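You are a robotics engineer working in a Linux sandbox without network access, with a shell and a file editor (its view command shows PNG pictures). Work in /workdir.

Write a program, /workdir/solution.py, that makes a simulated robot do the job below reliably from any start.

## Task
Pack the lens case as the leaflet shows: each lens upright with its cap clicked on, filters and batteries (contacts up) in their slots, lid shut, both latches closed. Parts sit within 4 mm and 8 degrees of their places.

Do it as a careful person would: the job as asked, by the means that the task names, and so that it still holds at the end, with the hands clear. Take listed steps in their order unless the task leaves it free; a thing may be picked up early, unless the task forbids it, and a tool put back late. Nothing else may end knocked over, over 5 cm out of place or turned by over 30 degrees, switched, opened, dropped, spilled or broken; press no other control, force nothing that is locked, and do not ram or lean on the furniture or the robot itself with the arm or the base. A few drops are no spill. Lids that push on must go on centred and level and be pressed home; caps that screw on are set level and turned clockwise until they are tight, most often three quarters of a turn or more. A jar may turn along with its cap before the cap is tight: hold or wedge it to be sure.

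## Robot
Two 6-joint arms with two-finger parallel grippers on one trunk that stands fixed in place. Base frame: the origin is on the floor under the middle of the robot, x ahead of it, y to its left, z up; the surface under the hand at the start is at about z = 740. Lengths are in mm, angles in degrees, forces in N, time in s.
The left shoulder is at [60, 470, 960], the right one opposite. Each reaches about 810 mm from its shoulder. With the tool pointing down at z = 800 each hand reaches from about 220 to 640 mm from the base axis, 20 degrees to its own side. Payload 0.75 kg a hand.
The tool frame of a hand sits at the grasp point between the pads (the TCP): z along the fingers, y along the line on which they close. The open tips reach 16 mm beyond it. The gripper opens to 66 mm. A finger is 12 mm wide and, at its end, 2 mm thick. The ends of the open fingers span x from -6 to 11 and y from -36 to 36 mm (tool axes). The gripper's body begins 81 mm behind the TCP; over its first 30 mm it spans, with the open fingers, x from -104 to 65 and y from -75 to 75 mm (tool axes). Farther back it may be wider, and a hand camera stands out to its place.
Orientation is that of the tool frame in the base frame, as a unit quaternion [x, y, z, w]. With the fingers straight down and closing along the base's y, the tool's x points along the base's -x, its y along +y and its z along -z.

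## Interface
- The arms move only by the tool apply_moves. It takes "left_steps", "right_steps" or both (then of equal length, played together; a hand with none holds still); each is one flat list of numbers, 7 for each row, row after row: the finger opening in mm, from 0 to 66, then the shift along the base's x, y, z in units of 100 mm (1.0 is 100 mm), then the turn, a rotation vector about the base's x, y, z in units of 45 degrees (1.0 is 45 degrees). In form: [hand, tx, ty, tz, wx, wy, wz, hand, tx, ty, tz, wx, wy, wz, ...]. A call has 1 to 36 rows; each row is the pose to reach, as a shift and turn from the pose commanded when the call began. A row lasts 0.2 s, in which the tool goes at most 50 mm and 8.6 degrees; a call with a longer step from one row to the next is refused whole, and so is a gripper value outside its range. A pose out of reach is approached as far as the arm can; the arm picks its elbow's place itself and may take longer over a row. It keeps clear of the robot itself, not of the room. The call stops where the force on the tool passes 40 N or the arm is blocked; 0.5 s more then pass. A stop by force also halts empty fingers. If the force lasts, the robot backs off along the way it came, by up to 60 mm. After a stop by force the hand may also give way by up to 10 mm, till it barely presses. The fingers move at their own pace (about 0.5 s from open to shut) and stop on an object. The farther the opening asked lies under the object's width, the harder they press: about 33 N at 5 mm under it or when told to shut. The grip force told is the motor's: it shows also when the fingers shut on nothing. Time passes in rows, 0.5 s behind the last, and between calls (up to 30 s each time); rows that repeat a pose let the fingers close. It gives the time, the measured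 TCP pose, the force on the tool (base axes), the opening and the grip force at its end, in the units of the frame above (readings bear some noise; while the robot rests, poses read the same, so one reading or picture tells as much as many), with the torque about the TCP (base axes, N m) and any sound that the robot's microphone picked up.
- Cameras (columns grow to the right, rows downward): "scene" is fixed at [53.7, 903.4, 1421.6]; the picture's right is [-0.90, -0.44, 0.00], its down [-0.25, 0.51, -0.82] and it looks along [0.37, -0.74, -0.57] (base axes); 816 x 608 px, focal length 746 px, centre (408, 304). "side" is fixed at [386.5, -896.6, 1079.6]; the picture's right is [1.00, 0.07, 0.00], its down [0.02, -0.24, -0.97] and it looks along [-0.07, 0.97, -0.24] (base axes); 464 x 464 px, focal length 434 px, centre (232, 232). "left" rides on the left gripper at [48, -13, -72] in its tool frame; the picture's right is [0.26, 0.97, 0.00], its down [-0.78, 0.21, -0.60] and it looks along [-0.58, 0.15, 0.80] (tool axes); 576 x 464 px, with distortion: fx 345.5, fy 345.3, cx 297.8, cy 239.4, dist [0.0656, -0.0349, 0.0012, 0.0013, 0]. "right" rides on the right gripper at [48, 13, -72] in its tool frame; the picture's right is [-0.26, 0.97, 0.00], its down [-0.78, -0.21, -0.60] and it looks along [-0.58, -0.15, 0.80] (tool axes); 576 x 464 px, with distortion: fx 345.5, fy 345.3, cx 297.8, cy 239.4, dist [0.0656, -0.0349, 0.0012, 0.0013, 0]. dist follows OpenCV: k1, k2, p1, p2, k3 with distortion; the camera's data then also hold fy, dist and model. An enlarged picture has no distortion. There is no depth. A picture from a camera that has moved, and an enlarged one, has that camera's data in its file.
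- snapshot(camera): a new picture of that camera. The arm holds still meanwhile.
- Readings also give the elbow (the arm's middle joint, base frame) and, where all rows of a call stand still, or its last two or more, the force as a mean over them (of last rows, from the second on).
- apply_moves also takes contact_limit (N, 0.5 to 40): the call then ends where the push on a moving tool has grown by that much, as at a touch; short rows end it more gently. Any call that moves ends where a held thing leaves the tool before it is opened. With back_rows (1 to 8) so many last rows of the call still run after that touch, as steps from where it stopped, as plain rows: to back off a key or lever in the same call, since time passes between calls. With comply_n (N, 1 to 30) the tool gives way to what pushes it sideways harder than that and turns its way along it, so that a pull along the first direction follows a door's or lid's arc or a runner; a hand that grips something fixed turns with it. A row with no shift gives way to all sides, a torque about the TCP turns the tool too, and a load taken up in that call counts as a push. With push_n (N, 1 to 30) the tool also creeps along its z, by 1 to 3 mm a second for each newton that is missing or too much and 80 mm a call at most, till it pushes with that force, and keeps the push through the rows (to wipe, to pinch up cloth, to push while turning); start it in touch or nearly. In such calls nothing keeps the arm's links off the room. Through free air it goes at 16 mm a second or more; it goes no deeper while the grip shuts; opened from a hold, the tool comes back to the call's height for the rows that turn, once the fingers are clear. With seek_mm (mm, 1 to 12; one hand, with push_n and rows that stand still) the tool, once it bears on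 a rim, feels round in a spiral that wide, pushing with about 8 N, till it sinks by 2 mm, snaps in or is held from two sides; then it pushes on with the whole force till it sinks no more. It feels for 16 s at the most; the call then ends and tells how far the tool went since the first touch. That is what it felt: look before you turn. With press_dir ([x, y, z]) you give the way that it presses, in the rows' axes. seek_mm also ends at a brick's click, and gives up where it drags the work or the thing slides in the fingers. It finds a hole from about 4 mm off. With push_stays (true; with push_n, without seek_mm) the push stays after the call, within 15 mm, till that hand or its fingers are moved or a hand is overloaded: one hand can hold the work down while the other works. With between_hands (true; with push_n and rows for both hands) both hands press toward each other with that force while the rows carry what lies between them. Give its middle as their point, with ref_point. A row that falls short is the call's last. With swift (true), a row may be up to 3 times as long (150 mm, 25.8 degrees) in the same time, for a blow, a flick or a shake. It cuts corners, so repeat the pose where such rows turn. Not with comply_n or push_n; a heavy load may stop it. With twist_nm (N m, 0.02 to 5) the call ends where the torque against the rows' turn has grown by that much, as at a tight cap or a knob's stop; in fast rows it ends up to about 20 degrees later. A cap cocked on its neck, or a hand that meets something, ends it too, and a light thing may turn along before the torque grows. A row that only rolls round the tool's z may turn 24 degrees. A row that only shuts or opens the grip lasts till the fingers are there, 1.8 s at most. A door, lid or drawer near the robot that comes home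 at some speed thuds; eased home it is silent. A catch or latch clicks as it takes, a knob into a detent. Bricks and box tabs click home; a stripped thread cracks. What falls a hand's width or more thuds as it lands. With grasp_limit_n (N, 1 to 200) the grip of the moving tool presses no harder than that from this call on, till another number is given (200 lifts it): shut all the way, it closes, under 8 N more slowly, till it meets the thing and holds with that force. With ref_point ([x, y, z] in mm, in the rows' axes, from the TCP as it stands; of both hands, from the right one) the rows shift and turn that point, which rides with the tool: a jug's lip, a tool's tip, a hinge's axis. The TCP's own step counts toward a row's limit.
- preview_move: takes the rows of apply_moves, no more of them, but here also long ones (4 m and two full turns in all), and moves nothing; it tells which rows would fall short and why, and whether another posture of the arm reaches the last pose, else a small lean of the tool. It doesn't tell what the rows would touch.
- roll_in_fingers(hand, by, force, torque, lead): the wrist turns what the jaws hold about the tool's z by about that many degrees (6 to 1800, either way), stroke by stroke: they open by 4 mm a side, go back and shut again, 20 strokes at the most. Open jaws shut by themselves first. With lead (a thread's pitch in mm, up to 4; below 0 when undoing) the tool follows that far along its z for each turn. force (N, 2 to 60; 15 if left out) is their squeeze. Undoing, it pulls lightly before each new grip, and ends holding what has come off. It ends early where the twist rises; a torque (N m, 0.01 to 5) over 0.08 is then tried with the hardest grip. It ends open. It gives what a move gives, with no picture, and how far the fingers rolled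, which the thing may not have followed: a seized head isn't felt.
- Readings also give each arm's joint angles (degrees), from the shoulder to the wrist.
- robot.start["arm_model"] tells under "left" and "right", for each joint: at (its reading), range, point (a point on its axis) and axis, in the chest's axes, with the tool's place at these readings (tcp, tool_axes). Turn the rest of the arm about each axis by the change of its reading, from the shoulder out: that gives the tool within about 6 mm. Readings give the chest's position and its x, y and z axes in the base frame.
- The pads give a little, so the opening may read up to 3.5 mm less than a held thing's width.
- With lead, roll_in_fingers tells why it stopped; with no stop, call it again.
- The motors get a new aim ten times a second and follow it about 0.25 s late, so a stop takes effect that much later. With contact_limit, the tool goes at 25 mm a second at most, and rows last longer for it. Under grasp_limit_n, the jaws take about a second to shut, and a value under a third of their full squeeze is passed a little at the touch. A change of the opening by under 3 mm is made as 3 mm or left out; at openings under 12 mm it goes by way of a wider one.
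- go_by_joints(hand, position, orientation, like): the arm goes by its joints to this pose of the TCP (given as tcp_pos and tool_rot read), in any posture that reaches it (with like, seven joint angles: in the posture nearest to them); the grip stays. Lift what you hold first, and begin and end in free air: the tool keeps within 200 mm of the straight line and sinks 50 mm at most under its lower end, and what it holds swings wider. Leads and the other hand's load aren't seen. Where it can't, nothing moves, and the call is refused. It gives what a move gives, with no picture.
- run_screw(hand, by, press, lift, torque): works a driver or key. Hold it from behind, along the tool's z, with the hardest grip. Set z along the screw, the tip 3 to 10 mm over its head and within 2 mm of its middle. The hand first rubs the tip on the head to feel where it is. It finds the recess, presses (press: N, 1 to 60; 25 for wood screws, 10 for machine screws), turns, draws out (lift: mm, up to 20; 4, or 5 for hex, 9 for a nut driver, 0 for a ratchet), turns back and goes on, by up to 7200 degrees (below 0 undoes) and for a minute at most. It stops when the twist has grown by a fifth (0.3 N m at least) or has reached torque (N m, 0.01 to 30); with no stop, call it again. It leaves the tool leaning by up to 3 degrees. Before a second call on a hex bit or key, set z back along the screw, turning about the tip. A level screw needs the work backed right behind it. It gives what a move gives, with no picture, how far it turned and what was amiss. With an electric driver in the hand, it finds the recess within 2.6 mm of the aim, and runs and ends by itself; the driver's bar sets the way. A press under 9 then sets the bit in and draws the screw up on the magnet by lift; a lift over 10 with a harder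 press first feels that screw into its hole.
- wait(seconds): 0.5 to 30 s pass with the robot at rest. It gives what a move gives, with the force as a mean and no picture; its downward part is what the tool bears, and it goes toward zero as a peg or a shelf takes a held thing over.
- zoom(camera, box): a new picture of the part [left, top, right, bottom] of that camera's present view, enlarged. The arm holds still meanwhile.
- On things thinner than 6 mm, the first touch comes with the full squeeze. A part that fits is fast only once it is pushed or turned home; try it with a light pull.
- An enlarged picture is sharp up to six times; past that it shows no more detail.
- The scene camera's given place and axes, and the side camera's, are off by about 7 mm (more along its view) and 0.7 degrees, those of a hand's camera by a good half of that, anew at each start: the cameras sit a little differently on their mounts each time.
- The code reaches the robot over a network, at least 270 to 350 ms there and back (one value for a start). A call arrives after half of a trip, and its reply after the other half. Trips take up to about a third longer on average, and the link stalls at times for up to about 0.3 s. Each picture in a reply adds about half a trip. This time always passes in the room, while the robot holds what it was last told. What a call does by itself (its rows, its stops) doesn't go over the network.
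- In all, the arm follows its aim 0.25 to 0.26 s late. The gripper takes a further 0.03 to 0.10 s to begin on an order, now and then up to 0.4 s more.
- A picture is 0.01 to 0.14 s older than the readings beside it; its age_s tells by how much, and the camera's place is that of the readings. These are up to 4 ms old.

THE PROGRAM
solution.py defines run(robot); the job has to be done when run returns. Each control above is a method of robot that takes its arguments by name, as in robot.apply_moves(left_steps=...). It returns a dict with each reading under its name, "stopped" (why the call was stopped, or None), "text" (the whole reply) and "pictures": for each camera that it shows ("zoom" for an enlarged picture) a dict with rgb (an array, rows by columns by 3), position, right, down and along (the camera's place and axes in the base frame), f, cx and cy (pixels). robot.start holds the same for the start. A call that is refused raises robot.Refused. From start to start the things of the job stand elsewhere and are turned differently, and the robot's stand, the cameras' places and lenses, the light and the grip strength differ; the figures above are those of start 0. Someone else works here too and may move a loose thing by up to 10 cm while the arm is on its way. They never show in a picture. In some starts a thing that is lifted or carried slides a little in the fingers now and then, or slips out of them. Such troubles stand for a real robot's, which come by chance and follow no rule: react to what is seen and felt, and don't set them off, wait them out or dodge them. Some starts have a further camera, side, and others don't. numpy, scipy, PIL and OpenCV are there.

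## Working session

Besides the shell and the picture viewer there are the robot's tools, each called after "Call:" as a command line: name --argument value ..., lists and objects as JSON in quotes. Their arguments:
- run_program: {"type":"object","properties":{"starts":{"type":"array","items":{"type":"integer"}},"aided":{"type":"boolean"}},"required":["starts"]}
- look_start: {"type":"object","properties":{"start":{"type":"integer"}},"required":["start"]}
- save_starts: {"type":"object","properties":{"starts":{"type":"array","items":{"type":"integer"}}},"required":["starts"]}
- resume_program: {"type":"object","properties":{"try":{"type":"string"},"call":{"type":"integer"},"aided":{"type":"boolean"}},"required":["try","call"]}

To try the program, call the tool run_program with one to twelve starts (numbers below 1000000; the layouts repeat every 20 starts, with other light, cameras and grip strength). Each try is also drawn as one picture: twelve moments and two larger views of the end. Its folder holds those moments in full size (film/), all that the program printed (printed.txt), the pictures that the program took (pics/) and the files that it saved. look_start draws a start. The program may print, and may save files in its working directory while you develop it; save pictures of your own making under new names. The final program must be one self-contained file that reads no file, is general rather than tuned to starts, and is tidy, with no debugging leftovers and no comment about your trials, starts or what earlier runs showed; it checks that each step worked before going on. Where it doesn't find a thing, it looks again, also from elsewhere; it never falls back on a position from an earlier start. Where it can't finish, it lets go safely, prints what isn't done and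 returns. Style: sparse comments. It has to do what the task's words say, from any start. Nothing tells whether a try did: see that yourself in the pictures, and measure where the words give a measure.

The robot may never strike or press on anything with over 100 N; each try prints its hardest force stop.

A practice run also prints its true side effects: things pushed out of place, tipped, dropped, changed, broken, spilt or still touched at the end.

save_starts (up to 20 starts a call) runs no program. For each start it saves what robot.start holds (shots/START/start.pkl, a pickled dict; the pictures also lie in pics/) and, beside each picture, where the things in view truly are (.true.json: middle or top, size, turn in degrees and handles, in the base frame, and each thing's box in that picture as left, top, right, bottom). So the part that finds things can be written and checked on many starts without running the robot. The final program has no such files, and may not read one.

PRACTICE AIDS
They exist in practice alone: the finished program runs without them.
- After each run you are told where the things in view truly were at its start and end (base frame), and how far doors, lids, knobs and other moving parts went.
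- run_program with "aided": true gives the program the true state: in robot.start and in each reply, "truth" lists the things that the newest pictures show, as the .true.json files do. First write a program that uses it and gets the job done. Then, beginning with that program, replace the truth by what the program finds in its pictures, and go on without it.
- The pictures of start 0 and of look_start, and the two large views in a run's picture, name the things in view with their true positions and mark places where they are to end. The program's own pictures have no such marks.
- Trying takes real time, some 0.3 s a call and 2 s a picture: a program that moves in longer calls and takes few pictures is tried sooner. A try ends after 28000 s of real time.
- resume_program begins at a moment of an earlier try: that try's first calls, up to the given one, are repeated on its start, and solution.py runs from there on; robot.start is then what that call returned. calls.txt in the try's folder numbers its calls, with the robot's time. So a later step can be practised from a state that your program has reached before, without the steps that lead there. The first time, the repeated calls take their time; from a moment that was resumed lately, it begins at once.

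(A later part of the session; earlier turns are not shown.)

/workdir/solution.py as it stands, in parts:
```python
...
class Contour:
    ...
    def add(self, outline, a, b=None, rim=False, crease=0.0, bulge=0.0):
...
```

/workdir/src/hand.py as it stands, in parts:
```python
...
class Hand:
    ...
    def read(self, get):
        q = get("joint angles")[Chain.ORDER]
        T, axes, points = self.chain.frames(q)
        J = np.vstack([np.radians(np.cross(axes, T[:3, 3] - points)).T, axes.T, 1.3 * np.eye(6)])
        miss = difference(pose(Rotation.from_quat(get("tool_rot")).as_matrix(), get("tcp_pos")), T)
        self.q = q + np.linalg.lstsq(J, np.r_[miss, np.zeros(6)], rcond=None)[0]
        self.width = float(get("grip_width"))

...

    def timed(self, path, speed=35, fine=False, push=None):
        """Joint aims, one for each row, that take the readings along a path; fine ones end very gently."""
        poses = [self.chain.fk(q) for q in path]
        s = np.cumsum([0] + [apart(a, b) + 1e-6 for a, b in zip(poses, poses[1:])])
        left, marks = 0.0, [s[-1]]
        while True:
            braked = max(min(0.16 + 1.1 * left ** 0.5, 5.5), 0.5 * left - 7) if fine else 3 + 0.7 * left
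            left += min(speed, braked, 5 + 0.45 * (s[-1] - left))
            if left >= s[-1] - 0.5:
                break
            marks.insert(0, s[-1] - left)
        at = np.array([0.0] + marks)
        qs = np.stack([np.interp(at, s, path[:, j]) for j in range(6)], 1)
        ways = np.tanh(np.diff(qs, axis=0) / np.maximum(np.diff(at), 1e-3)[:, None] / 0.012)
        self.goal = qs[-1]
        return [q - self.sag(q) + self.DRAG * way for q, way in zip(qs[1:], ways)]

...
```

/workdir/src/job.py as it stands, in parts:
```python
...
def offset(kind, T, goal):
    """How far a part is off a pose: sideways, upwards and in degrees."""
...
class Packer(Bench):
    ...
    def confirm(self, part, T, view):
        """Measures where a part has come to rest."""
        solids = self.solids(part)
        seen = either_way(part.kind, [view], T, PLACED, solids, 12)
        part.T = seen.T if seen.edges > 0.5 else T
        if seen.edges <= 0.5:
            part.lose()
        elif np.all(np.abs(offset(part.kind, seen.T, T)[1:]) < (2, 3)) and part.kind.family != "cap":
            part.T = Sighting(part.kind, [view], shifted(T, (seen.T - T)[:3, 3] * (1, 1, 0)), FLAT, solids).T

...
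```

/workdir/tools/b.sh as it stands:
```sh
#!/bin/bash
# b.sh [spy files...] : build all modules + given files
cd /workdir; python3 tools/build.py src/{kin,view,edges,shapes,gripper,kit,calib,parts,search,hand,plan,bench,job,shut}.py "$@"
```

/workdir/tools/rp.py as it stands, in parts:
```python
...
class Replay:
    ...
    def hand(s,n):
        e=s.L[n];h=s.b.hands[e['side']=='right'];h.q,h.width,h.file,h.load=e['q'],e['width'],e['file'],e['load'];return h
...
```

```bash
cd /workdir; cat src/plan.py src/gripper.py; cat tools/build.py
```

```text
import numpy as np
from hand import *
from search import *

PINCH = np.array([3.9, 0.0, 12.0])
RISE = 60.0


class Room:
    """Solids to keep clear of, and poses of the tool that there is no way to."""

    def __init__(self, solids, barred=()):
        self.solids, self.barred = solids, barred
        middle = np.array([s.T[:3, 3] for s in solids])
        reach = np.array([np.abs(s.T[:3, :3]) @ s.half for s in solids])
        self.low, self.high = middle - reach, middle + reach

    def gap(self, pts, far=30.0):
        near = np.maximum(self.low - pts.max(0), pts.min(0) - self.high).max(1) < far
        return min([far] + [self.solids[k].distance(pts).min() for k in np.flatnonzero(near)])


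def tool_at(p, R, point=PINCH):
    return pose(R, np.asarray(p, float) - R @ point)


def fingertip(p, R):
    """The pose with turn R in which the lowest corner of the shut fingers is at p."""
    return tool_at(p, R, TIP - 4.9 * np.clip(10 * R[2, 0], -1, 1) * X)


def body_points(hand, T, q):
    elbow, wrist = carry(hand.calib.base(), hand.chain.frames(q)[2][2:4])
    return np.vstack([carry(T, BODY), np.linspace(wrist, elbow, 8) - 32 * UP])


def posture(hand, T, spare=1):
    """Joint readings for a pose that leaves the joints room to work, or None; plans keep some to spare."""
    q = hand.calib.joints(T)
    if q is None or min(hand.chain.slack(q) - 4.5, q[4] - 11, (125 - abs(q[3])) / 3, (q[2] - 18) / 3) < 3 * spare:
        return None
    return q


def stance(hand, T, width, room, rise=RISE, spare=1):
    """How ill a pose suits the arm and its surroundings, coming down from above; infinite where it won't do."""
    q = posture(hand, T, spare)
    if q is None or posture(hand, shifted(T, rise * UP), spare) is None:
        return np.inf
    if any(angle_between(T, other) < 20 and np.linalg.norm(T[:2, 3] - other[:2, 3]) < 15 for other in room.barred):
        return np.inf
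    fingers = carry(T, finger_points(width))
    if room.gap(fingers, 1) < 2.3 * spare - 2:
        return np.inf
    body = body_points(hand, T, q)
    tips = room.gap(np.vstack([fingers + h * UP for h in (4, rise / 3, rise)]), 8)
    space = min(room.gap(body), room.gap(body + rise * UP))
    if tips < 0.2 + 1.3 * spare or space < 6 + 3 * spare:
        return np.inf
    return 8 / tips + 40 / (space - 5) + abs(q[3]) / 60 + 25 / min(q[4], 45) + 60 / min(q[2], 50) \
        + 4 / min(hand.chain.slack(q), 20)


def best_pose(hand, options, width, room, rise=25.0):
    """Of (pose, extra cost) pairs the pose that suits best and is not far to go, or None."""
    costs = [stance(hand, T, width, room, rise) + extra for T, extra in options]
    costs = [c + np.abs(posture(hand, T) - hand.q).max() / 120 if c < np.inf else c for c, (T, _) in zip(costs, options)]
    return options[np.argmin(costs)][0] if min(costs, default=np.inf) < np.inf else None


def vantage(hand, point, ahead, room, screens, headings=range(0, 360, 20), other_eye=None):
    """A pose with a point so far ahead in the camera's axes, seen from well above, but not as another eye sees it."""
    target = carry(hand.calib.mount, ahead)
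    options = []
    for heading in headings:
        for tilt in (5, 15, 25, 35, 45):
            T = tool_at(point, tool_rot(heading, tilt), target)
            eye = carry(T, hand.calib.mount[:3, 3])
            if room.gap(carry(T, finger_points(OPEN))) > 20 and not any(s.hides(eye, point[None])[0] for s in screens):
                ray = unit(eye - point)
                alike = 0 if other_eye is None else max(0, 0.5 - np.linalg.norm(ray - unit(other_eye - point)))
                options.append((T, 6 * (1 - ray[2]) + 10 * alike))
    return best_pose(hand, options, OPEN, room)


def route(hand, goal, room, above, cargo):
    """Joint path to the readings goal: up in the room, across in the room above, and down; cargo(T) gives points."""
    ends = [hand.T, hand.calib.tool(goal)]

    def gap(q, where):
        T = hand.calib.tool(q)
        return min(where.gap(cargo(T)), where.gap(body_points(hand, T, q)))

    def clear(path, where, need):
        return all(hand.chain.slack(q) > 3 and gap(q, where) > need for q in path)

    def climb(q, T, z):
        rise = z - T[2, 3]
        if rise < 5:
            return q[None]
        inward = unit((carry(hand.calib.base(), hand.chain.shoulder) - T[:3, 3]) * (1, 1, 0))
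        for back in (0, 0.6, -0.4):
            stops = [shifted(T, min(rise, 40) * UP), shifted(T, rise * UP + back * max(0, rise - 40) * inward)]
            try:
                path = hand.line(stops, q)
            except Setback:
                continue
            if path[:, 4].min() > 6 and clear(path[2::2], room, min(gap(q, room), 8) - 3):
                return path
        return None

    def across(a, b):
        return np.linspace(a, b, int(np.abs(a - b).max() / 4) + 2)

    def level(path):
        """The same way with the tool turning about the vertical, as far as the arm can."""
        poses = [hand.calib.tool(q) for q in path]
        yaw = np.unwrap([np.arctan2(T[1, 1], T[0, 1]) for T in poses])
        first, last = (pose(rot(-yaw[k] * UP) @ poses[k][:3, :3]) for k in (0, -1))
        for share in (1.0, 0.6):
            better = [hand.calib.joints(blend(T, pose(rot(a * UP) @ blend(first, last, s)[:3, :3], T[:3, 3]), share), q)
                      for T, q, a, s in zip(poses, path, yaw, np.linspace(0, 1, len(path)))]
            if all(q is not None and q[4] > 10 and hand.chain.slack(q) > 3 for q in better):
                return np.array(better)
        return path

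    options = sorted(((z, pull) for z in (0, 100, 125, 150, 190, 240, 310) for pull in (0, 70, 150)),
                     key=lambda o: sum(max(0, o[0] - T[2, 3]) for T in ends) + 1.2 * o[1])
    climbs, rng = {}, np.random.default_rng(0)
    for margin, detour in [(22, 0), (12, 0)] + [(10, 1)] * 6:
        for z, pull in options:
            if z not in climbs:
                climbs[z] = [climb(q, T, z) for q, T in zip((hand.q, goal), ends)]
            up, down = climbs[z]
            if up is None or down is None:
                continue
            middle = (up[-1] + down[-1]) / 2 + detour * rng.normal(size=6) * (12, 10, 15, 8, 10, 50)
            if pull:
                middle = hand.calib.joints(shifted(hand.calib.tool(middle), (-pull, 0, pull / 4)), middle)
                if middle is None:
                    continue
            over = np.vstack([across(up[-1], middle)[:-1], across(middle, down[-1])])
            over = level(over) if hand.load else over
            if clear(over[::-1], above, margin):
                return np.vstack([up[:-1], over, down[::-1][1:]])
    raise Setback("no clear way")


class Grip:
    """A way to hold a part: the tool's pose in the part's frame, the part's width between the pads, and a cost."""

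    def __init__(self, G, width, cost=0.0):
        self.G, self.width, self.cost = G, width, cost
        self.opening = min(OPEN, width + 14)


def grips_for(kind):
    h = kind.half[2]
    steep, flat = (0, 10, 20, 30, 38, 45, 53), (45, 60, 75, 90, 105, 120, 135)
    ways = {"lens": [(0, steep, (0, 0, h - 12), 0), (0, flat, (0, 0, 0), 1)],
            "cap": [(0, range(0, 81, 8), (0, 0, 2.8), 0)],
            "filter": [(0, steep[:4], (0, 0, 15), 0), (0, steep[4:], (-3.8, 0, 13), 1), (0, flat[1:4], (-2.5, 0, 0), 2),
                       (90, steep[:4], (0, 0, 15), 4)],
            "battery": [(side, pitches, (0, 0, z), cost + side / 90) for side in (0, 90)
                        for pitches, z, cost in ((steep, h - 12, 0), (flat, 0, 1))] + [(0, (127, 135, 142), (0, 0, 12 - h), 3)]}
    grips = []
    for side, pitches, pinch, cost in ways[kind.family]:
        for pitch in pitches:
            for spin in (0, 180):
                G = tool_at(pinch, tool_rot(side, pitch, spin))
                sides_unseen = kind.family != "cap" and np.hypot(*carry(G, (48, 0, -72))[:2]) < 36
                grips.append(Grip(G, 2 * kind.half[0 if side else 1],
                                  cost + (6 if kind.family == "filter" else 2) * sides_unseen + pitch / 12 * (kind.family == "cap")))
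    return grips


def symmetries(kind):
    if kind.round:
        return np.array([pose(rz(a)) for a in range(0, 360, 15)])
    return np.array([pose(rz(a) @ rx(b)) for a in (0, 180) for b in ((0, 90, 180, 270) if kind.family == "filter" else (0,))])


class Place:
    """A pose in which a part can be let go, how far it sinks into a hole there, and the place it then tips into."""

    def __init__(self, T, depth=0.0, rest=None):
        self.T, self.depth, self.rest = T, depth, rest or self


def holds(hands, kind, T, room, grips, spare=1):
    """For each hand and grip that can hold a part at T, the cost and the pose of the tool."""
    if kind.round and abs(T[2, 2]) < 0.999:
        side = unit(np.cross(UP, T[:3, 2]))
        T = pose(np.column_stack([np.cross(side, T[:3, 2]), side, T[:3, 2]]), T[:3, 3])
    found, turned = {}, T @ symmetries(kind)
    for grip in grips:
        tools = turned @ grip.G
        for tool in tools[(tools[:, 2, 2] < -0.4 - 0.09 * spare) & (np.abs(tools[:, 2, 1]) < 0.3 - 0.08 * spare)]:
            lean = 3 * (1 + tool[2, 2]) + 8 * abs(tool[2, 1])
            for hand in hands:
                cost = stance(hand, tool, grip.opening, room, RISE, spare) + lean + grip.cost / 2
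                if cost < found.get((hand, grip), (np.inf,))[0]:
                    found[hand, grip] = (cost, tool)
    return found


def prospects(hands, kind, goals, stops, room, grips):
    """The cost of getting a part to a goal from each stop, and from each hand's grip."""
    table = {place: holds(hands, kind, place.T, room, grips) for place in goals + stops}
    from_place, from_grip = dict.fromkeys(goals, 0.0), {}
    for _ in range(4):
        for place, rest in from_place.items():
            for key, (cost, _) in table[place].items():
                from_grip[key] = min(from_grip.get(key, np.inf), cost + rest)
        for place in stops:
            costs = [cost + from_grip[key] for key, (cost, _) in table[place.rest].items() if key in from_grip]
            if costs:
                from_place[place] = min(costs) + 5 + angle_between(place.T, place.rest.T) / 10
    return from_place, from_grip
import numpy as np
from shapes import *

OPEN = 66.0
TIP = np.array([3.9, 0.0, 16.0])


def finger_outline(width):
    parts = []
    for s in (-1, 1):
        y = s * (width / 2 - 0.13)
        back, front = np.array([-0.98, y, 16]), np.array([8.84, y, 16])
        outer = front + (0, s * 2.13, 0)
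        parts += [segment(back, back + 56 * np.array([-0.36, s * 0.1, -1]), (-1, -s, 0), 2.5, 1.5, colour=-GREY),
                  segment(outer, outer + 31 * np.array([0.2, s * 0.44, -1]), (1, s * 0.3, 0.5), 2, 1.5, colour=-GREY),
                  segment(back, front, (0, -s, 0.3), 1, 1, colour=-GREY)]
    return join(parts)


def finger_section(width, side, z):
    """Corners of a finger's cross-section at tool height z."""
    d = 16 - z
    y = width / 2 - 0.13
    return np.array([[x, side * (y + t), z] for x in (-1 - 0.36 * d, 8.9 + 0.2 * d) for t in (0.1 * d, min(2.2 + 0.44 * d, 30))])


def finger_hulls(width):
    hulls = []
    for s in (-1, 1):
        hulls.append(np.concatenate([finger_section(width, s, z) for z in (16, -45, -66)]))
        shoulder = [(20, -40), (28.5, -53), (29.5, -58), (27, -63), (19, -68), (17, -80), (-20, -68)]
        hulls.append(np.array([[x, s * (width / 2 + t), z] for x, z in shoulder for t in (5.5, 18, 31)]))
    return hulls


SHUT_FINGER = np.concatenate([np.vstack([c, (c[:2] + c[2:]) / 2]) for c in (
    finger_section(0, 1, z) for z in (16, 11, 5, -2, -10, -20, -31, -43, -55, -67))])


def finger_points(width):
    finger = SHUT_FINGER + (0, width / 2, 0)
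    return np.vstack([finger, finger * (1, -1, 1)])


# The rail, the wrist, the bracket on its two levels, and the camera.
BLOCKS = [block(*b) for b in (
    ((-22, -76, -112), (24, 76, -81)), ((-36, -28, -215), (26, 28, -112)), ((-106, -23, -150), (-40, 23, -104)),
    ((-132, -23, -145), (-92, 23, -97)), ((32, -26, -98), (66, 26, -66)))]
BODY = np.concatenate([b.points(18) for b in BLOCKS])


def gripper_solids(T, width, margin):
    fingers = block((-28, -width / 2 - 31, -81), (28, width / 2 + 31, 16))
    return [Solid(T @ b.T, b.half + margin) for b in BLOCKS + [fingers]]


def fit_mount(view, width, given):
    """The camera's pose on the gripper from the fingers' edges, after the weight of those that match."""
    info, outline = np.diag([1 / 25] * 3 + [1 / 0.09] * 3), finger_outline(width)
    best = (-1, given)
    for shift in np.random.default_rng(0).normal(size=(600, 3)) * (5, 5, 7):
        view.T = given @ pose(None, shift)
        for reach, scales in ((16, [16, 12, 8, 6, 4]), (4, [4, 3, 2, 2])):
            (view.T,), _, (score,) = fit([(Matches(view, outline, reach), 0, None)], [view.T], [given], info, scales)
        if score > best[0]:
            best = (score, view.T)
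    return best
"""build.py file1 file2 ... -> solution.py (concatenation, local imports dropped)"""
import sys,re,os
local={f[:-3] for d in ('src','exp') for f in os.listdir(d) if f.endswith('.py')}
imports=[];body=[]
for f in sys.argv[1:]:
    out=[]
    for l in open(f).read().split('\n'):
        m=re.match(r'(from (\S+) import|import (\S+))',l)
        if m:
            if (m.group(2) or m.group(3)) not in local and l not in imports: imports.append(l)
            continue
        out.append(l)
    body.append('\n'.join(out).strip('\n'))
head=open('src/head.txt').read() if os.path.exists('src/head.txt') else ''
imports.sort(key=lambda l:(l.startswith('from'),l))
open('solution.py','w').write(head+'\n'.join(imports)+'\n\n'+'\n\n\n'.join(body)+'\n')
compile(open('solution.py').read(),'solution.py','exec')
```

```bash
cd /workdir; cat exp/spy.py | head -90; cat tools/ck.py; ls runs | tail -15; grep -il "leaves\|left the tool\|slipped" runs/*/log.txt | head -30
```

```text
import pickle, time, traceback
LOG = []
TXT = open('log.txt', 'w', buffering=1)
NAMES = {'wide': 'green', 'normal': 'blue', 'portrait': 'yellow', 'long': 'red', 'amber': 'amber', 'daylight': 'blue', 'dense': 'grey', 'camera': ''}
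def f1(a): return np.round(np.asarray(a, float), 1).tolist()
class Spy:
    def __init__(s, r): s.r = r; s.start = r.start; s.Refused = r.Refused; s.truth = []; s.n = 0; s.t = 0; s.origin = None; s.see(r.start)
    def see(s, r):
        if r.get('truth'): s.truth = r['truth']
        s.t = r.get('time_s', s.t)
        for t in s.truth:
            if t['name'] == 'lens case' and s.origin is None: s.origin = np.array([t['centre'][0] + 6, t['centre'][1], 751])
    def __getattr__(s, k):
        def f(**kw):
            r = getattr(s.r, k)(**kw); s.n += 1; s.see(r)
            LOG.append(dict(kind=k, n=s.n, kw=kw, r={a: b for a, b in r.items() if a not in ('pictures', 'text')}))
            if r.get('stopped') or r.get('heard') or 'since the first' in r.get('text', '') or 'short by' in r.get('text', ''):
                say('   !!', ' | '.join(l for l in r['text'].split('\n') if l and not l.startswith(('left_', 'right_', 'chest', 'time_s', 'truth', 'left joints', 'right joints')))[:170])
            return r
        return f
SPY = [None]
def say(*a): print(f'{SPY[0].n:4d} {SPY[0].t:6.0f}', *a, file=TXT)
def true(part):
    s = SPY[0]
    ts = [t for t in s.truth if 'size' in t and t['name'].split()[-1] == part.kind.family and NAMES.get(t['name'].split()[0]) == part.kind.colour]
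    if not ts or s.origin is None: return 'T?'
    p = part.T[:3, 3] if part.T is not None else part.last if part.last is not None else np.zeros(3)
    t = min(ts, key=lambda t: np.linalg.norm(t['centre'] - s.origin - p))
    return f"true {f1(t['centre'] - s.origin)} t{t['tilt']}"
def desc(part): return f"{part.name} " + ('None' if part.T is None else f"{f1(part.T[:3, 3])} t{np.degrees(np.arccos(np.clip(part.T[2, 2], -1, 1))):.1f}") + ' ' + true(part)
def hts(T): return f"{f1(T[:3, 3])} h{np.degrees(np.arctan2(T[1, 2], T[0, 2])):.0f} t{np.degrees(np.arccos(np.clip(-T[2, 2], -1, 1))):.0f} s{0 if T[2, 0] > 0 else 180}"
def wrap(cls, name, before=None, after=None):
    old = getattr(cls, name)
    def f(self, *a, **kw):
        pre = before(self, *a, **kw) if before else None
        r = old(self, *a, **kw)
        if after: after(self, r, pre, *a, **kw)
        return r
    setattr(cls, name, f)
SEEN = []
wrap(Sighting, '__init__', None, lambda s, r, pre, *a, **k: SEEN.append(s) if len(SEEN) < 60 else None)
def after_look(b, v, pre, hand, *a):
    d = difference(v.T, pre)
    LOG.append(dict(kind='look', n=SPY[0].n, side=hand.side, T=v.T, mount=hand.calib.mount, width=hand.width, score=v.score, case=b.case, lid=b.lid,
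                    white=b.white[hand], parts=[p.T for p in b.parts], carried=b.parts.index(b.carried) if b.carried else None, q=hand.q, load=hand.load))
    say(f"    look {hand.side[0]} {v.score:.0f} d{np.linalg.norm(d[:3]):.1f}/{np.linalg.norm(d[3:]):.1f} case{f1(difference(b.case, np.eye(4))[[0, 1, 5]])}",
        ' '.join(f"{s.kind.colour[:1]}{s.kind.family[0]}{s.edges:.2f}/{s.colours:.1f}/{s.sight:.1f}" for s in (SEEN[:1] + SEEN[-3:] if len(SEEN) > 12 else SEEN[:8]) if s.sight > 0.2),
        (f'w{hand.width} n{len(SEEN)} m{b.carried.match:.2f} ' + desc(b.carried)) if b.carried else '')
wrap(Bench, 'look', lambda b, hand, *a: (SEEN.clear(), hand.T @ hand.calib.mount)[1], after_look)
wrap(Bench, 'identify', lambda b, *a: [p for p in b.parts if p.T is None], lambda b, r, pre, *a: [say('  identify', desc(p)) for p in pre])
wrap(Bench, 'search', lambda b, p: say(' search', desc(p), p.last))
wrap(Bench, 'travel', lambda b, h, T, *a, **k: time.process_time(),
     lambda b, r, t, h, T, *a, **k: say(f"   travel {h.side[0]} {hts(T)} miss {f1(h.T[:3, 3] - T[:3, 3])} cpu {time.process_time() - t:.1f}"))
wrap(Hand, 'hop', None, lambda h, r, pre, T: say(f"   hop miss {f1(h.T[:3, 3] - T[:3, 3])} bias {f1(h.bias)}"))
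wrap(Hand, 'follow', None, lambda h, r, pre, path, speed=35, fine=False: LOG.append(dict(kind='follow', n=SPY[0].n, side=h.side, goal=h.goal, q=h.q, bias=h.bias, load=h.load, fine=fine)))
wrap(Hand, 'hop', None, lambda h, r, pre, T: LOG.append(dict(kind='hop', n=SPY[0].n, side=h.side, goal=h.goal, q=h.q, bias=h.bias, load=h.load)))
wrap(Hand, 'fingers', None, lambda h, r, pre, g, f=200: say(f"   fingers {g:.0f} -> {h.width} at {f1(h.T[:3, 3])}"))
wrap(Hand, 'press', None, lambda h, r, pre, T, F, *a: say(f"   press {f1(F)} off {f1(h.T[:3, 3] - T[:3, 3])} force {LOG[-1]['r'][h.side + '_force']}"))
wrap(Hand, 'seek', lambda h, r: say('   SEEK', f1(h.T[:3, 3])), lambda h, r, pre, *a: say('   sought', f1(h.T[:3, 3])))
wrap(Packer, 'pack', lambda b, p: say('PACK', desc(p)), lambda b, r, pre, p: say('DONE', desc(p)))
wrap(Packer, 'pick', lambda b, p: say(' pick', desc(p)))
wrap(Packer, 'plan', lambda b, *a: time.process_time(), lambda b, r, t, p, o: say(f"  plan {len(o)} options {len(r[0])} places cpu {time.process_time() - t:.1f}"))
wrap(Packer, 'destination', None, lambda b, r, pre, *a: say(' put at', f1(r[1][:3, 3]), f1(r[1][:3, 2]), 'depth', r[0].depth))
wrap(Packer, 'confirm', lambda *a: SEEN.clear(), lambda b, r, pre, p, T, v: say(f" confirm e{SEEN[0].edges:.2f} off {f1(offset(p.kind, SEEN[0].T, T))}", desc(p)))
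wrap(Packer, 'click_on', None, lambda b, r, pre, p: say(' click', r, desc(p)))
wrap(Packer, 'inspect', None, lambda b, r, pre: say('inspect', [p.name for p in b.parts if not p.packed], [(round(s.edges, 2), round(s.sight, 1)) for s in SEEN[-9:]]))
wrap(Packer, 'recover', lambda b: say(' SETBACK', (lambda e: (str(e[1])[:90], [f.name for f in traceback.extract_tb(e[2]) if f.name != 'f'][-4:]))(__import__('sys').exc_info())))
def moving(): return [(t['name'][:10], t['now']) for t in SPY[0].truth if 'now' in t]
wrap(Job, 'shut_lid', lambda b: say('LID'), lambda b, r, pre: say(moving()))
wrap(Job, 'lid_is_shut', None, lambda b, r, pre: say(' shut?', r, moving()))
wrap(Job, 'close_latch', lambda b, h, o: say('LATCH', h.side), lambda b, r, pre, h, o: say(b.latches, moving()))
plain_do = Job.do
def do(self):
    try: return plain_do(self)
    except Exception: say(traceback.format_exc()); raise
Job.do = do
plain_run = run
def run(robot):
    SPY[0] = Spy(robot)
    try: plain_run(SPY[0])
    except Exception: say(traceback.format_exc()); raise
    finally:
        say('END cpu', round(time.process_time()))
        pickle.dump(LOG, open('log.pkl', 'wb'))
wrap(Packer, 'square', lambda b, p: say(' SQUARE', desc(p), desc(b.partner(p))), lambda b, r, pre, p: say(' squared', desc(p), desc(b.partner(p))))
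"""true end state from aided logs"""
exec(open('/workdir/tools/rp.py').read())
for d in sorted(glob.glob(f'/workdir/runs/{sys.argv[1]}_*')):
    run=os.path.basename(d);log=load(run);last={};case=None;sounds=[];fmax=0
    for e in log:
        r=e.get('r') or {}
        if r.get('heard'): sounds.append(str(r['heard']))
        for t in r.get('truth',[]):
            if t['name']=='lens case': case=np.array(t['centre'])
            if 'size' in t and kind_of(t['name']):
                key=t['name']
                if 'battery' in key:
                    if case is None or abs(t['centre'][1]-case[1]+70)>45 or abs(t['centre'][0]-case[0]+44)>10: continue
                    key+=str(t['centre'][1]-case[1]>-70)
                last[key]=t
    o=case+(6,0,-22);bad=[];worst=0
    for key,t in last.items():
        k=kind_of(t['name']);p=np.array(t['centre'])-o
        if k.round: seat=(28,LENS_HOLES[k.colour][0],8+LENS_SIZES[k.colour][1]*(0.5 if k.family=='lens' else 1)+3*(k.family=='cap'))
        elif k.family=='filter': seat=(-50,FILTER_SLOTS[k.colour],33)
        else: seat=(-50,-40 if key.endswith('True') else -100,36)
        d=p-seat;worst=max(worst,np.linalg.norm(d))
        if np.linalg.norm(d[:2])>3.5 or abs(d[2])>0.6 or (t['tilt']>3 and k.family!='filter') or min(t['tilt']%90,90-t['tilt']%90)>3: bad.append((key,d.tolist(),t['tilt']))
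    s=' '.join(sounds)
    print(run,len(last),'worst %.1f'%worst,bad,{w:s.count(w) for w in('snap','click','thud','crack') if w in s})
029_start6
029_start7
029_start9
030_start40
030_start41
030_start42
030_start44
030_start45
030_start48
030_start50
030_start51
030_start52
030_start56
030_start57
030_start59
runs/025_start0/log.txt
runs/026_start0/log.txt
runs/026_start13/log.txt
runs/026_start18/log.txt
runs/026_start4/log.txt
runs/027_start0/log.txt
runs/027_start21/log.txt
runs/027_start23/log.txt
runs/027_start4/log.txt
runs/027_start7/log.txt
runs/028_start25/log.txt
runs/030_start57/log.txt
```

```bash
cd /workdir; for f in runs/02[5-9]*/log.txt runs/030*/log.txt; do grep -H -i -A6 "left the tool\|leaves\|slipped" $f | grep -i "!!\|search\|identify" | cut -c6-190 | head -4; done | cut -c1-200 | head -50
```

```text
025_start0/log.txt: 752   1721    !! stopped in row 6 (left hand): the held thing left the tool; the commanded pose is now the measured one
025_start0/log.txt- 758   1728  search battery None true [32.0, 343.0, 19.0] t90 [ -9.21717332 326.39269084  79.46033743]
025_start0/log.txt- 761   1732   identify battery [32.0, 343.3, 19.0] t90.0 true [32.0, 343.0, 19.0] t90
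026_start0/log.txt:  47    129    !! stopped in row 6 (left hand): the held thing left the tool; the commanded pose is now the measured one
026_start0/log.txt-  53    136  search green lens None true [26.0, 187.0, 25.0] t0 [ 31.12358135 184.47506192  76.13910124]
026_start0/log.txt-  56    140   identify green lens [26.6, 187.1, 25.0] t0.2 true [26.0, 187.0, 25.0] t0
026_start13/log.txt:  89    238    !! stopped in row 6 (left hand): the held thing left the tool; the commanded pose is now the measured one
026_start13/log.txt-  95    245  search blue lens None true [128.0, 320.0, 28.0] t0 [127.37641873 319.81390211  86.8232379 ]
026_start13/log.txt-  98    252   identify blue lens [128.2, 319.8, 28.1] t0.0 true [128.0, 320.0, 28.0] t0
026_start18/log.txt: 118    302    !! stopped in row 5 (left hand): the held thing left the tool; the commanded pose is now the measured one
026_start18/log.txt- 124    309  search red lens None true [-47.0, 369.0, 34.0] t0 [-42.02246448 370.35237521  84.6248392 ]
026_start18/log.txt- 127    314   identify red lens [-46.7, 369.2, 34.0] t0.3 true [-47.0, 369.0, 34.0] t0
026_start4/log.txt: 467   1109    !! stopped in row 5 (left hand): the held thing left the tool; the commanded pose is now the measured one
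026_start4/log.txt- 473   1117  search battery None true [-45.0, 282.0, 28.0] t0 [-43.68417545 280.47002837  72.93976332]
026_start4/log.txt- 476   1121   identify battery [-44.4, 281.7, 28.0] t0.1 true [-45.0, 282.0, 28.0] t0
027_start0/log.txt: 332    786    !! stopped in row 6 (left hand): the held thing left the tool; the commanded pose is now the measured one
027_start0/log.txt- 338    793  search battery None true [-31.0, 297.0, 10.0] t90 [-23.72803938 255.48696597  77.43755618]
027_start0/log.txt- 341    798   identify battery [-30.8, 297.1, 10.5] t90.1 true [-31.0, 297.0, 10.0] t90
027_start21/log.txt: 262    617    !! stopped in row 7 (right hand): the held thing left the tool; the commanded pose is now the measured one
027_start21/log.txt- 268    624  search red cap None true [29.0, -102.0, 80.0] t0 [ 29.31613713 -97.92971849 108.45499763]
027_start21/log.txt- 271    628   identify red cap [28.7, -102.0, 80.3] t0.1 true [29.0, -102.0, 80.0] t0
027_start23/log.txt: 123    307    !! stopped in row 6 (left hand): the held thing left the tool; the commanded pose is now the measured one
027_start23/log.txt- 129    314  search red lens None true [-19.0, 347.0, 30.0] t90 [ 39.52982572 377.38950785  90.44481698]
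027_start23/log.txt- 132    319   identify red lens [-18.8, 347.1, 29.3] t90.2 true [-19.0, 347.0, 30.0] t90
027_start4/log.txt: 102    252    !! stopped in row 6 (left hand): the held thing left the tool; the commanded pose is now the measured one
027_start4/log.txt- 108    260  search yellow lens None true [123.0, 218.0, 31.0] t0 [122.96204125 217.39033665  92.65834326]
027_start4/log.txt- 111    265   identify yellow lens [123.3, 217.8, 31.1] t0.1 true [123.0, 218.0, 31.0] t0
027_start4/log.txt: 378    884    !! stopped in row 5 (right hand): the held thing left the tool; the commanded pose is now the measured one
027_start7/log.txt: 649   1369    !! stops so far: 8, the hardest at 46 N | stopped in row 5 (right hand): the held thing left the tool; the commanded pose is now the measured one
027_start7/log.txt- 655   1376  search blue filter None true [-76.0, -316.0, 27.0] t0 [ -73.31191975 -313.44620238   71.6113866 ]
027_start7/log.txt- 658   1381   identify blue filter [-75.1, -315.4, 26.2] t0.7 true [-76.0, -316.0, 27.0] t0
027_start7/log.txt: 758   1611    !! stops so far: 8, the hardest at 46 N | stopped in row 5 (left hand): the held thing left the tool; the commanded pose is now the measured one
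028_start25/log.txt: 407   1165    !! heard: thud | stops so far: 1, the hardest at 47 N | stopped in row 11 (left hand): the held thing left the tool; the commanded pose is now the mea
028_start25/log.txt- 412   1171  search battery None true [37.0, 182.0, 19.0] t90 [  1.7738849  137.4861771  157.59971839]
028_start25/log.txt- 415   1175   identify battery [37.1, 181.8, 19.0] t90.0 true [37.0, 182.0, 19.0] t90
030_start57/log.txt: 333    832    !! stopped in row 5 (right hand): the held thing left the tool; the commanded pose is now the measured one
030_start57/log.txt- 339    839  search blue filter None true [-74.0, -343.0, 13.0] t112 [ -68.99893571 -310.27732699   77.58862802]
030_start57/log.txt- 342    844   identify blue filter [-76.8, -341.7, 3.6] t86.0 true [-74.0, -343.0, 13.0] t112
```

```bash
cd /workdir; cat src/kit.py src/calib.py
```

```text
import cv2
import numpy as np
from collections import namedtuple
from scipy.linalg import block_diag
from gripper import *

# The world frame is the mat's: its origin lies under the middle of the case as first seen, x points to the hinge.
TABLE, RACK, FLOOR, FOAM, RIM, LID = -11.0, 14.0, 8.0, 40.0, 45.0, 45.0
CASE = np.array([90.0, 145.0])
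MAT = np.array([[-123.3, -397.9], [163.3, 397.9]])
HINGE = np.array([92.0, 0.0, RIM])
LID_OPEN, LATCH_OPEN = 100.0, 75.0
LATCHES = {"left": 85.0, "right": -85.0}
LENS_HOLES = {"green": (103.0, 23.0), "blue": (41.0, 25.5), "yellow": (-27.0, 28.0), "red": (-101.0, 30.5)}
FILTER_SLOTS = {"amber": 112.0, "blue": 70.0, "grey": 28.0}
BATTERY_SLOTS = (-40.0, -100.0)
RACK_SLOTS = (-215.0, -265.0, -315.0)
LENS_ROW, TAG_ROW, SLOT_ROW, RACK_ROW = 28.0, 71.0, -50.0, -75.0
TINT = {"green": (-0.3, 1, -0.3), "blue": (-0.3, 0.2, 1), "yellow": (1, 0.6, -0.3), "red": (1, -0.2, -0.2), "amber": (1, 0.3, -0.4),
        "grey": (1, 1, 1)}
MAT_SOLID = block((*MAT[0], TABLE), (*MAT[1], 0))
RACK_SOLID = block((-107, -337, 0), (-43, -193, RACK))
FOAM_SOLID = block((*-CASE, 0), (*CASE, FOAM))
LID_SOLID = block((-182, -145, 0), (-2, 145, LID))
LATCH_SOLID = block((-2, -15, 0), (2, 15, 45))


def lid_pose(angle):
    return pose(ry(angle), HINGE)


def latch_pose(side, angle):
    return pose(ry(-angle), (-98, LATCHES[side], 23))


def kit_outlines():
    holes, marks, mat = [], [], []
    for colour, (y, r) in LENS_HOLES.items():
        holes.append(circle((LENS_ROW, y, FOAM), r, 44, colour=-GREY))
        marks.append(rectangle((TAG_ROW, y, FOAM + 0.1), 5.05 * X, 12.05 * Y, 2.5, colour=TINT[colour]))
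    for colour, y in FILTER_SLOTS.items():
        holes.append(rectangle((SLOT_ROW, y, FOAM), 25.9 * X, 4.5 * Y, 4, colour=-GREY))
        marks.append(rectangle((SLOT_ROW, y - 14, FOAM + 0.1), 13.05 * X, 5.05 * Y, 2.5, colour=TINT[colour]))
    for y in BATTERY_SLOTS:
        holes.append(rectangle((SLOT_ROW, y, FOAM), 20 * X, 11.5 * Y, 4, colour=-GREY))
    rim = rectangle((0, 0, 44.4), 86.3 * X, 141.3 * Y, 5, 14, colour=np.negative(TINT["yellow"]), weight=0.4)
    for x in np.linspace(-108.1, 148.1, 14):
        mat.append(segment((x, -377.9, 0), (x, 377.9, 0), X, 9, colour=GREY, ridge=True, weight=0.6))
    for y in np.linspace(-377.9, 377.9, 39):
        mat.append(segment((-108.1, y, 0), (148.1, y, 0), Y, 9, colour=GREY, ridge=True, weight=0.6))
    middle, half = MAT.mean(0), (MAT[1] - MAT[0]) / 2
    mat.append(rectangle((*middle, 0), half[0] * X, half[1] * Y, 6, 3, colour=(-1, 0.6, 1), weight=0.5))
    return join(holes), join(marks + [rim]), join(mat)


HOLES, MARKS, MAT_LINES = kit_outlines()


def case_outline(eye):
    """The edges in the open case that can show from a place in its frame."""
    ray = eye - HOLES.P
    return join([HOLES[np.sum(ray * HOLES.out, 1) < -0.08 * ray[:, 2]], MARKS])


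# info is on the camera's pose, score the weight of all matched edges, share the matched part of the case's.
Fix = namedtuple("Fix", "camera case info score share")


def track(view, cov, case, case_spread, solids, case_open):
    """The poses of the camera and the case, from their edges near view.T."""
    priors = [view.T, case]
    prior_info = block_diag(np.linalg.inv(cov), np.diag((case_spread * np.array([1, 1, 0.01, 0.01, 0.01, 0.3])) ** -2))
    draws = np.random.default_rng(0).multivariate_normal(np.zeros(6), cov, 60)
    probe = view.on_plane(view.c + np.array([[0, 0], [-150, -120], [150, -120]]), 0)
    spread = np.sqrt(np.mean([(view.project(probe, nudged(view.T, d)) - view.project(probe)) ** 2 for d in draws[:20]]))
    reach = min(12, 4 + 2.5 * spread + 3 * case_spread)
    clouds = [s.points(60) for s in solids]
    hidden = [view.cover(clouds + [block((*-CASE, 0), (*CASE, RIM)).moved(case).points(60)], 4), view.cover(clouds, 3)]
    outlines = [MAT_LINES[view.inside(view.project(MAT_LINES.P), -5 * spread)]]
    if case_open:
        outlines.append(case_outline(carry(inv(case), view.eye)))
    count = int(np.clip((spread / 2) ** 2, 1, 60))
    starts = [[nudged(priors[0], draw * (k > 0)), case] for k, draw in enumerate(draws[:count])]
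    for poses in starts[:4] if case_open and spread + case_spread > 3.5 else []:
        for far in (40, 16):
            view.T = poses[0]
            links = [(Matches(view, MARKS, far, poses[1], hidden[1]), 0, 1)]
            poses = fit(links, poses, priors, prior_info, np.geomspace(far, far / 4, 5))[0]
        starts.append(poses)
    best = None
    for poses in starts:
        for every, far, scales in ((2, reach, np.geomspace(reach, 3, 6)), (1, 4, [3, 2, 1.5, 1.5])):
            view.T = poses[0]
            links = [(Matches(view, o[::every], far, B, mask), 0, body)
                     for o, B, mask, body in zip(outlines, (np.eye(4), poses[1]), hidden, (None, 1))]
            poses, info, scores = fit(links, poses, priors, prior_info, scales)
        off = np.concatenate([difference(*pair) for pair in zip(poses, priors)])
        merit = sum(scores) - off @ prior_info @ off / 2
        if best is None or merit > best[0]:
            share = (scores[1] + 15) / (links[1][0].weight.sum() + 15) if case_open else 1.0
            best = (merit, poses, info, sum(scores), share)
    _, poses, info, score, share = best
    camera_info = info[:6, :6] - info[:6, 6:] @ np.linalg.solve((info + prior_info)[6:, 6:], info[6:, :6])
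    return Fix(*poses, camera_info, score, share)


def find_case(view, height):
    """The case's pose in the frame of view.T from its row of four colour tags, or None; height is the mat's."""
    hue, sat, value = cv2.split(cv2.cvtColor(cv2.GaussianBlur(view.img, (0, 0), 0.7) / 255, cv2.COLOR_RGB2HSV))
    masks = {"green": (hue > 80) & (hue < 165) & (sat > 0.27), "blue": (hue > 200) & (hue < 250) & (sat > 0.27),
             "yellow": (hue > 26) & (hue < 60) & (sat > 0.55), "red": ((hue < 13) | (hue > 340)) & (sat > 0.55)}
    spots = {}
    for colour, mask in masks.items():
        _, _, stats, middles = cv2.connectedComponentsWithStats(np.uint8(mask & (value > 0.1)))
        P = view.on_plane(middles, height + FOAM)
        area = stats[:, 4] * (np.linalg.norm(P - view.eye, axis=1) / view.f[0]) ** 2
        spots[colour] = P[(area > 100) & (area < 600)] @ np.array([1, 1j, 0])
    tags = {colour: TAG_ROW + 1j * y for colour, (y, _) in LENS_HOLES.items()}
    best = (2.0, None)
    for a, b in (("green", "red"), ("green", "yellow"), ("blue", "red")):
        for pa in spots[a]:
            for pb in spots[b]:
                k = (pb - pa) / (tags[b] - tags[a])
                origin = pa - k * tags[a]
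                misses = [np.abs(spots[c] - origin - k * tags[c]).min(initial=99) for c in tags]
                score = sum(max(0, 1 - miss / 8) for miss in misses)
                if 0.8 < abs(k) < 1.25 and score > best[0]:
                    best = (score, (k, origin))
    if best[1] is None:
        return None
    k, origin = best[1]
    on_foam = view.eye + (np.array([origin.real, origin.imag, height + FOAM]) - view.eye) / abs(k)
    return pose(rz(np.degrees(np.angle(k))), on_foam - FOAM * UP)
import numpy as np
from kit import *


class Calibration:
    """What the pictures tell of one arm's true pose: its stand, its joints' offsets and its camera's mount."""
    SPREAD = np.array([12, 12, 8, 0.3, 0.3, 3.0] + [1.0, 1.2, 1.2, 2.0, 2.0, 2.0] + [1.2] * 3 + [0.25] * 3)
    WOBBLE = np.diag([0.5, 0.5, 0.5, 0.14, 0.14, 0.1]) ** 2

    def __init__(self, chain, mount):
        self.chain, self.mount = chain, mount
        self.restart(np.eye(4))

    def restart(self, stand):
        self.stand, self.x, self.cov = stand, np.zeros(18), np.diag(self.SPREAD ** 2)
        self.seen, self.fix = [], None

    def base(self):
        return nudged(self.stand, self.x[:6])

    def seat(self):
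        return self.mount @ pose(rot(np.radians(self.x[15:])), self.x[12:15])

    def camera(self, q):
        """The camera's pose at readings q, and its derivatives by the unknowns."""
        B = self.base()
        T, axes, points = self.chain.frames(q + self.x[6:12])
        C = B @ T @ self.seat()
        turns = np.concatenate([np.eye(3), axes @ B[:3, :3].T, C[:3, :3].T])
        about = np.concatenate([[B[:3, 3]] * 3, carry(B, points), [C[:3, 3]] * 3])
        J = np.zeros((6, 18))
        J[:3, :3], J[:3, 12:15] = np.eye(3), C[:3, :3]
        J[:, np.r_[3:12, 15:18]] = np.column_stack([np.radians(np.cross(turns, C[:3, 3] - about)), turns]).T
        return C, J

    def expect(self, q):
        C, J = self.camera(q)
        return C, J @ self.cov @ J.T + 2 * self.WOBBLE

    def learn(self, q, C, info):
        self.seen = self.seen[-70:] + [(q, C, info - info @ np.linalg.solve(info + np.linalg.inv(self.WOBBLE), info))]
        for _ in range(2):
            H, b = np.diag(self.SPREAD ** -2), -self.x / self.SPREAD ** 2
            for q_seen, C_seen, W in self.seen:
                model, J = self.camera(q_seen)
                r = difference(C_seen, model)
                W = W / (1 + r @ W @ r / 30)
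                H, b = H + J.T @ W @ J, b + J.T @ W @ r
            self.cov = np.linalg.inv(H)
            self.x = self.x + self.cov @ b
        self.fix = None
        tool = self.tool(q)
        self.fix = (tool, difference(C @ inv(self.mount), tool))

    def local(self, T):
        """What the last picture showed beyond the model; it fades with the distance from there."""
        if self.fix is None:
            return np.zeros(6)
        at, fix = self.fix
        return fix * np.exp(-np.sum((T[:3, 3] - at[:3, 3]) ** 2) / 120 ** 2 - angle_between(T, at) ** 2 / 30 ** 2)

    def tool(self, q):
        T = self.base() @ self.chain.fk(q + self.x[6:12]) @ self.seat() @ inv(self.mount)
        return nudged(T, self.local(T))

    def joints(self, T, near=None):
        T = nudged(T, -self.local(T))
        q = self.chain.ik(inv(self.base()) @ T @ self.mount @ inv(self.seat()), near)
        return None if q is None else q - self.x[6:12]
```

```bash
cd /workdir; python3 - <<'E'
import re
p='src/job.py';s=open(p).read()
old='''        elif np.all(np.abs(offset(part.kind, seen.T, T)[1:]) < (2, 3)) and part.kind.family != "cap":
'''
new='''        elif part.kind.family != "cap" and np.all(np.abs(offset(part.kind, seen.T, T)[1:]) < (2, 3 if part.kind.round else 10)):
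'''
assert old in s
s=s.replace(old,new);open(p,'w').write(s)
p='src/hand.py';s=open(p).read()
s=s.replace("def timed(self, path, speed=35, fine=False, push=None):","def timed(self, path, speed=35, fine=False):");open(p,'w').write(s)
E
bash tools/b.sh; python3 - <<'E'
import ast,re,collections
s=open('/workdir/solution.py').read();t=ast.parse(s)
words=collections.Counter(re.findall(r'[A-Za-z_]\w*',s))
names=set()
for n in ast.walk(t):
    if isinstance(n,(ast.FunctionDef,ast.ClassDef)):
        names.add(n.name)
        if isinstance(n,ast.FunctionDef):
            used={m.id for m in ast.walk(n) if isinstance(m,ast.Name) and isinstance(m.ctx,ast.Load)}
            for a in n.args.args:
                if a.arg not in used and a.arg!='self': print('unused arg',n.name,a.arg)
            for m in ast.walk(n):
                if isinstance(m,ast.Name) and isinstance(m.ctx,ast.Store) and m.id not in used and m.id!='_': print('unused local',n.name,m.id)
    if isinstance(n,ast.Name) and isinstance(n.ctx,ast.Store): names.add(n.id)
    if isinstance(n,ast.Attribute) and isinstance(n.ctx,ast.Store): names.add(n.attr)
    if isinstance(n,ast.alias): names.add(n.asname or n.name)
print([n for n in names if words[n]==1])
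loads={n.attr for n in ast.walk(t) if isinstance(n,ast.Attribute) and isinstance(n.ctx,ast.Load)}
print({n.attr for n in ast.walk(t) if isinstance(n,ast.Attribute) and isinstance(n.ctx,ast.Store)}-loads)
print(max(map(len,s.split('\n'))), sum(len(l)>130 for l in s.split('\n')))
E
head -20 solution.py; grep -n "#" solution.py | cut -c1-160
```

```text
['__getitem__', 'run']
set()
133 4
import cv2
import numpy as np
from collections import namedtuple
from contextlib import suppress
from itertools import product
from scipy.linalg import block_diag
from scipy.spatial.transform import Rotation

UP = np.array([0.0, 0.0, 1.0])


def unit(v):
    v = np.asarray(v, float)
    return v / (np.linalg.norm(v, axis=-1, keepdims=True) + 1e-12)


def rot(v):
    """Rotation matrix of a rotation vector in radians."""
    x, y, z = v
    a = (x * x + y * y + z * z) ** 0.5
455:# The rail, the wrist, the bracket on its two levels, and the camera.
480:# The world frame is the mat's: its origin lies under the middle of the case as first seen, x points to the hinge.
538:# info is on the camera's pose, score the weight of all matched edges, share the matched part of the case's.
676:# Colours as (log red/green, log blue/green, log brightness) against the mat's: middle and spread.
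```

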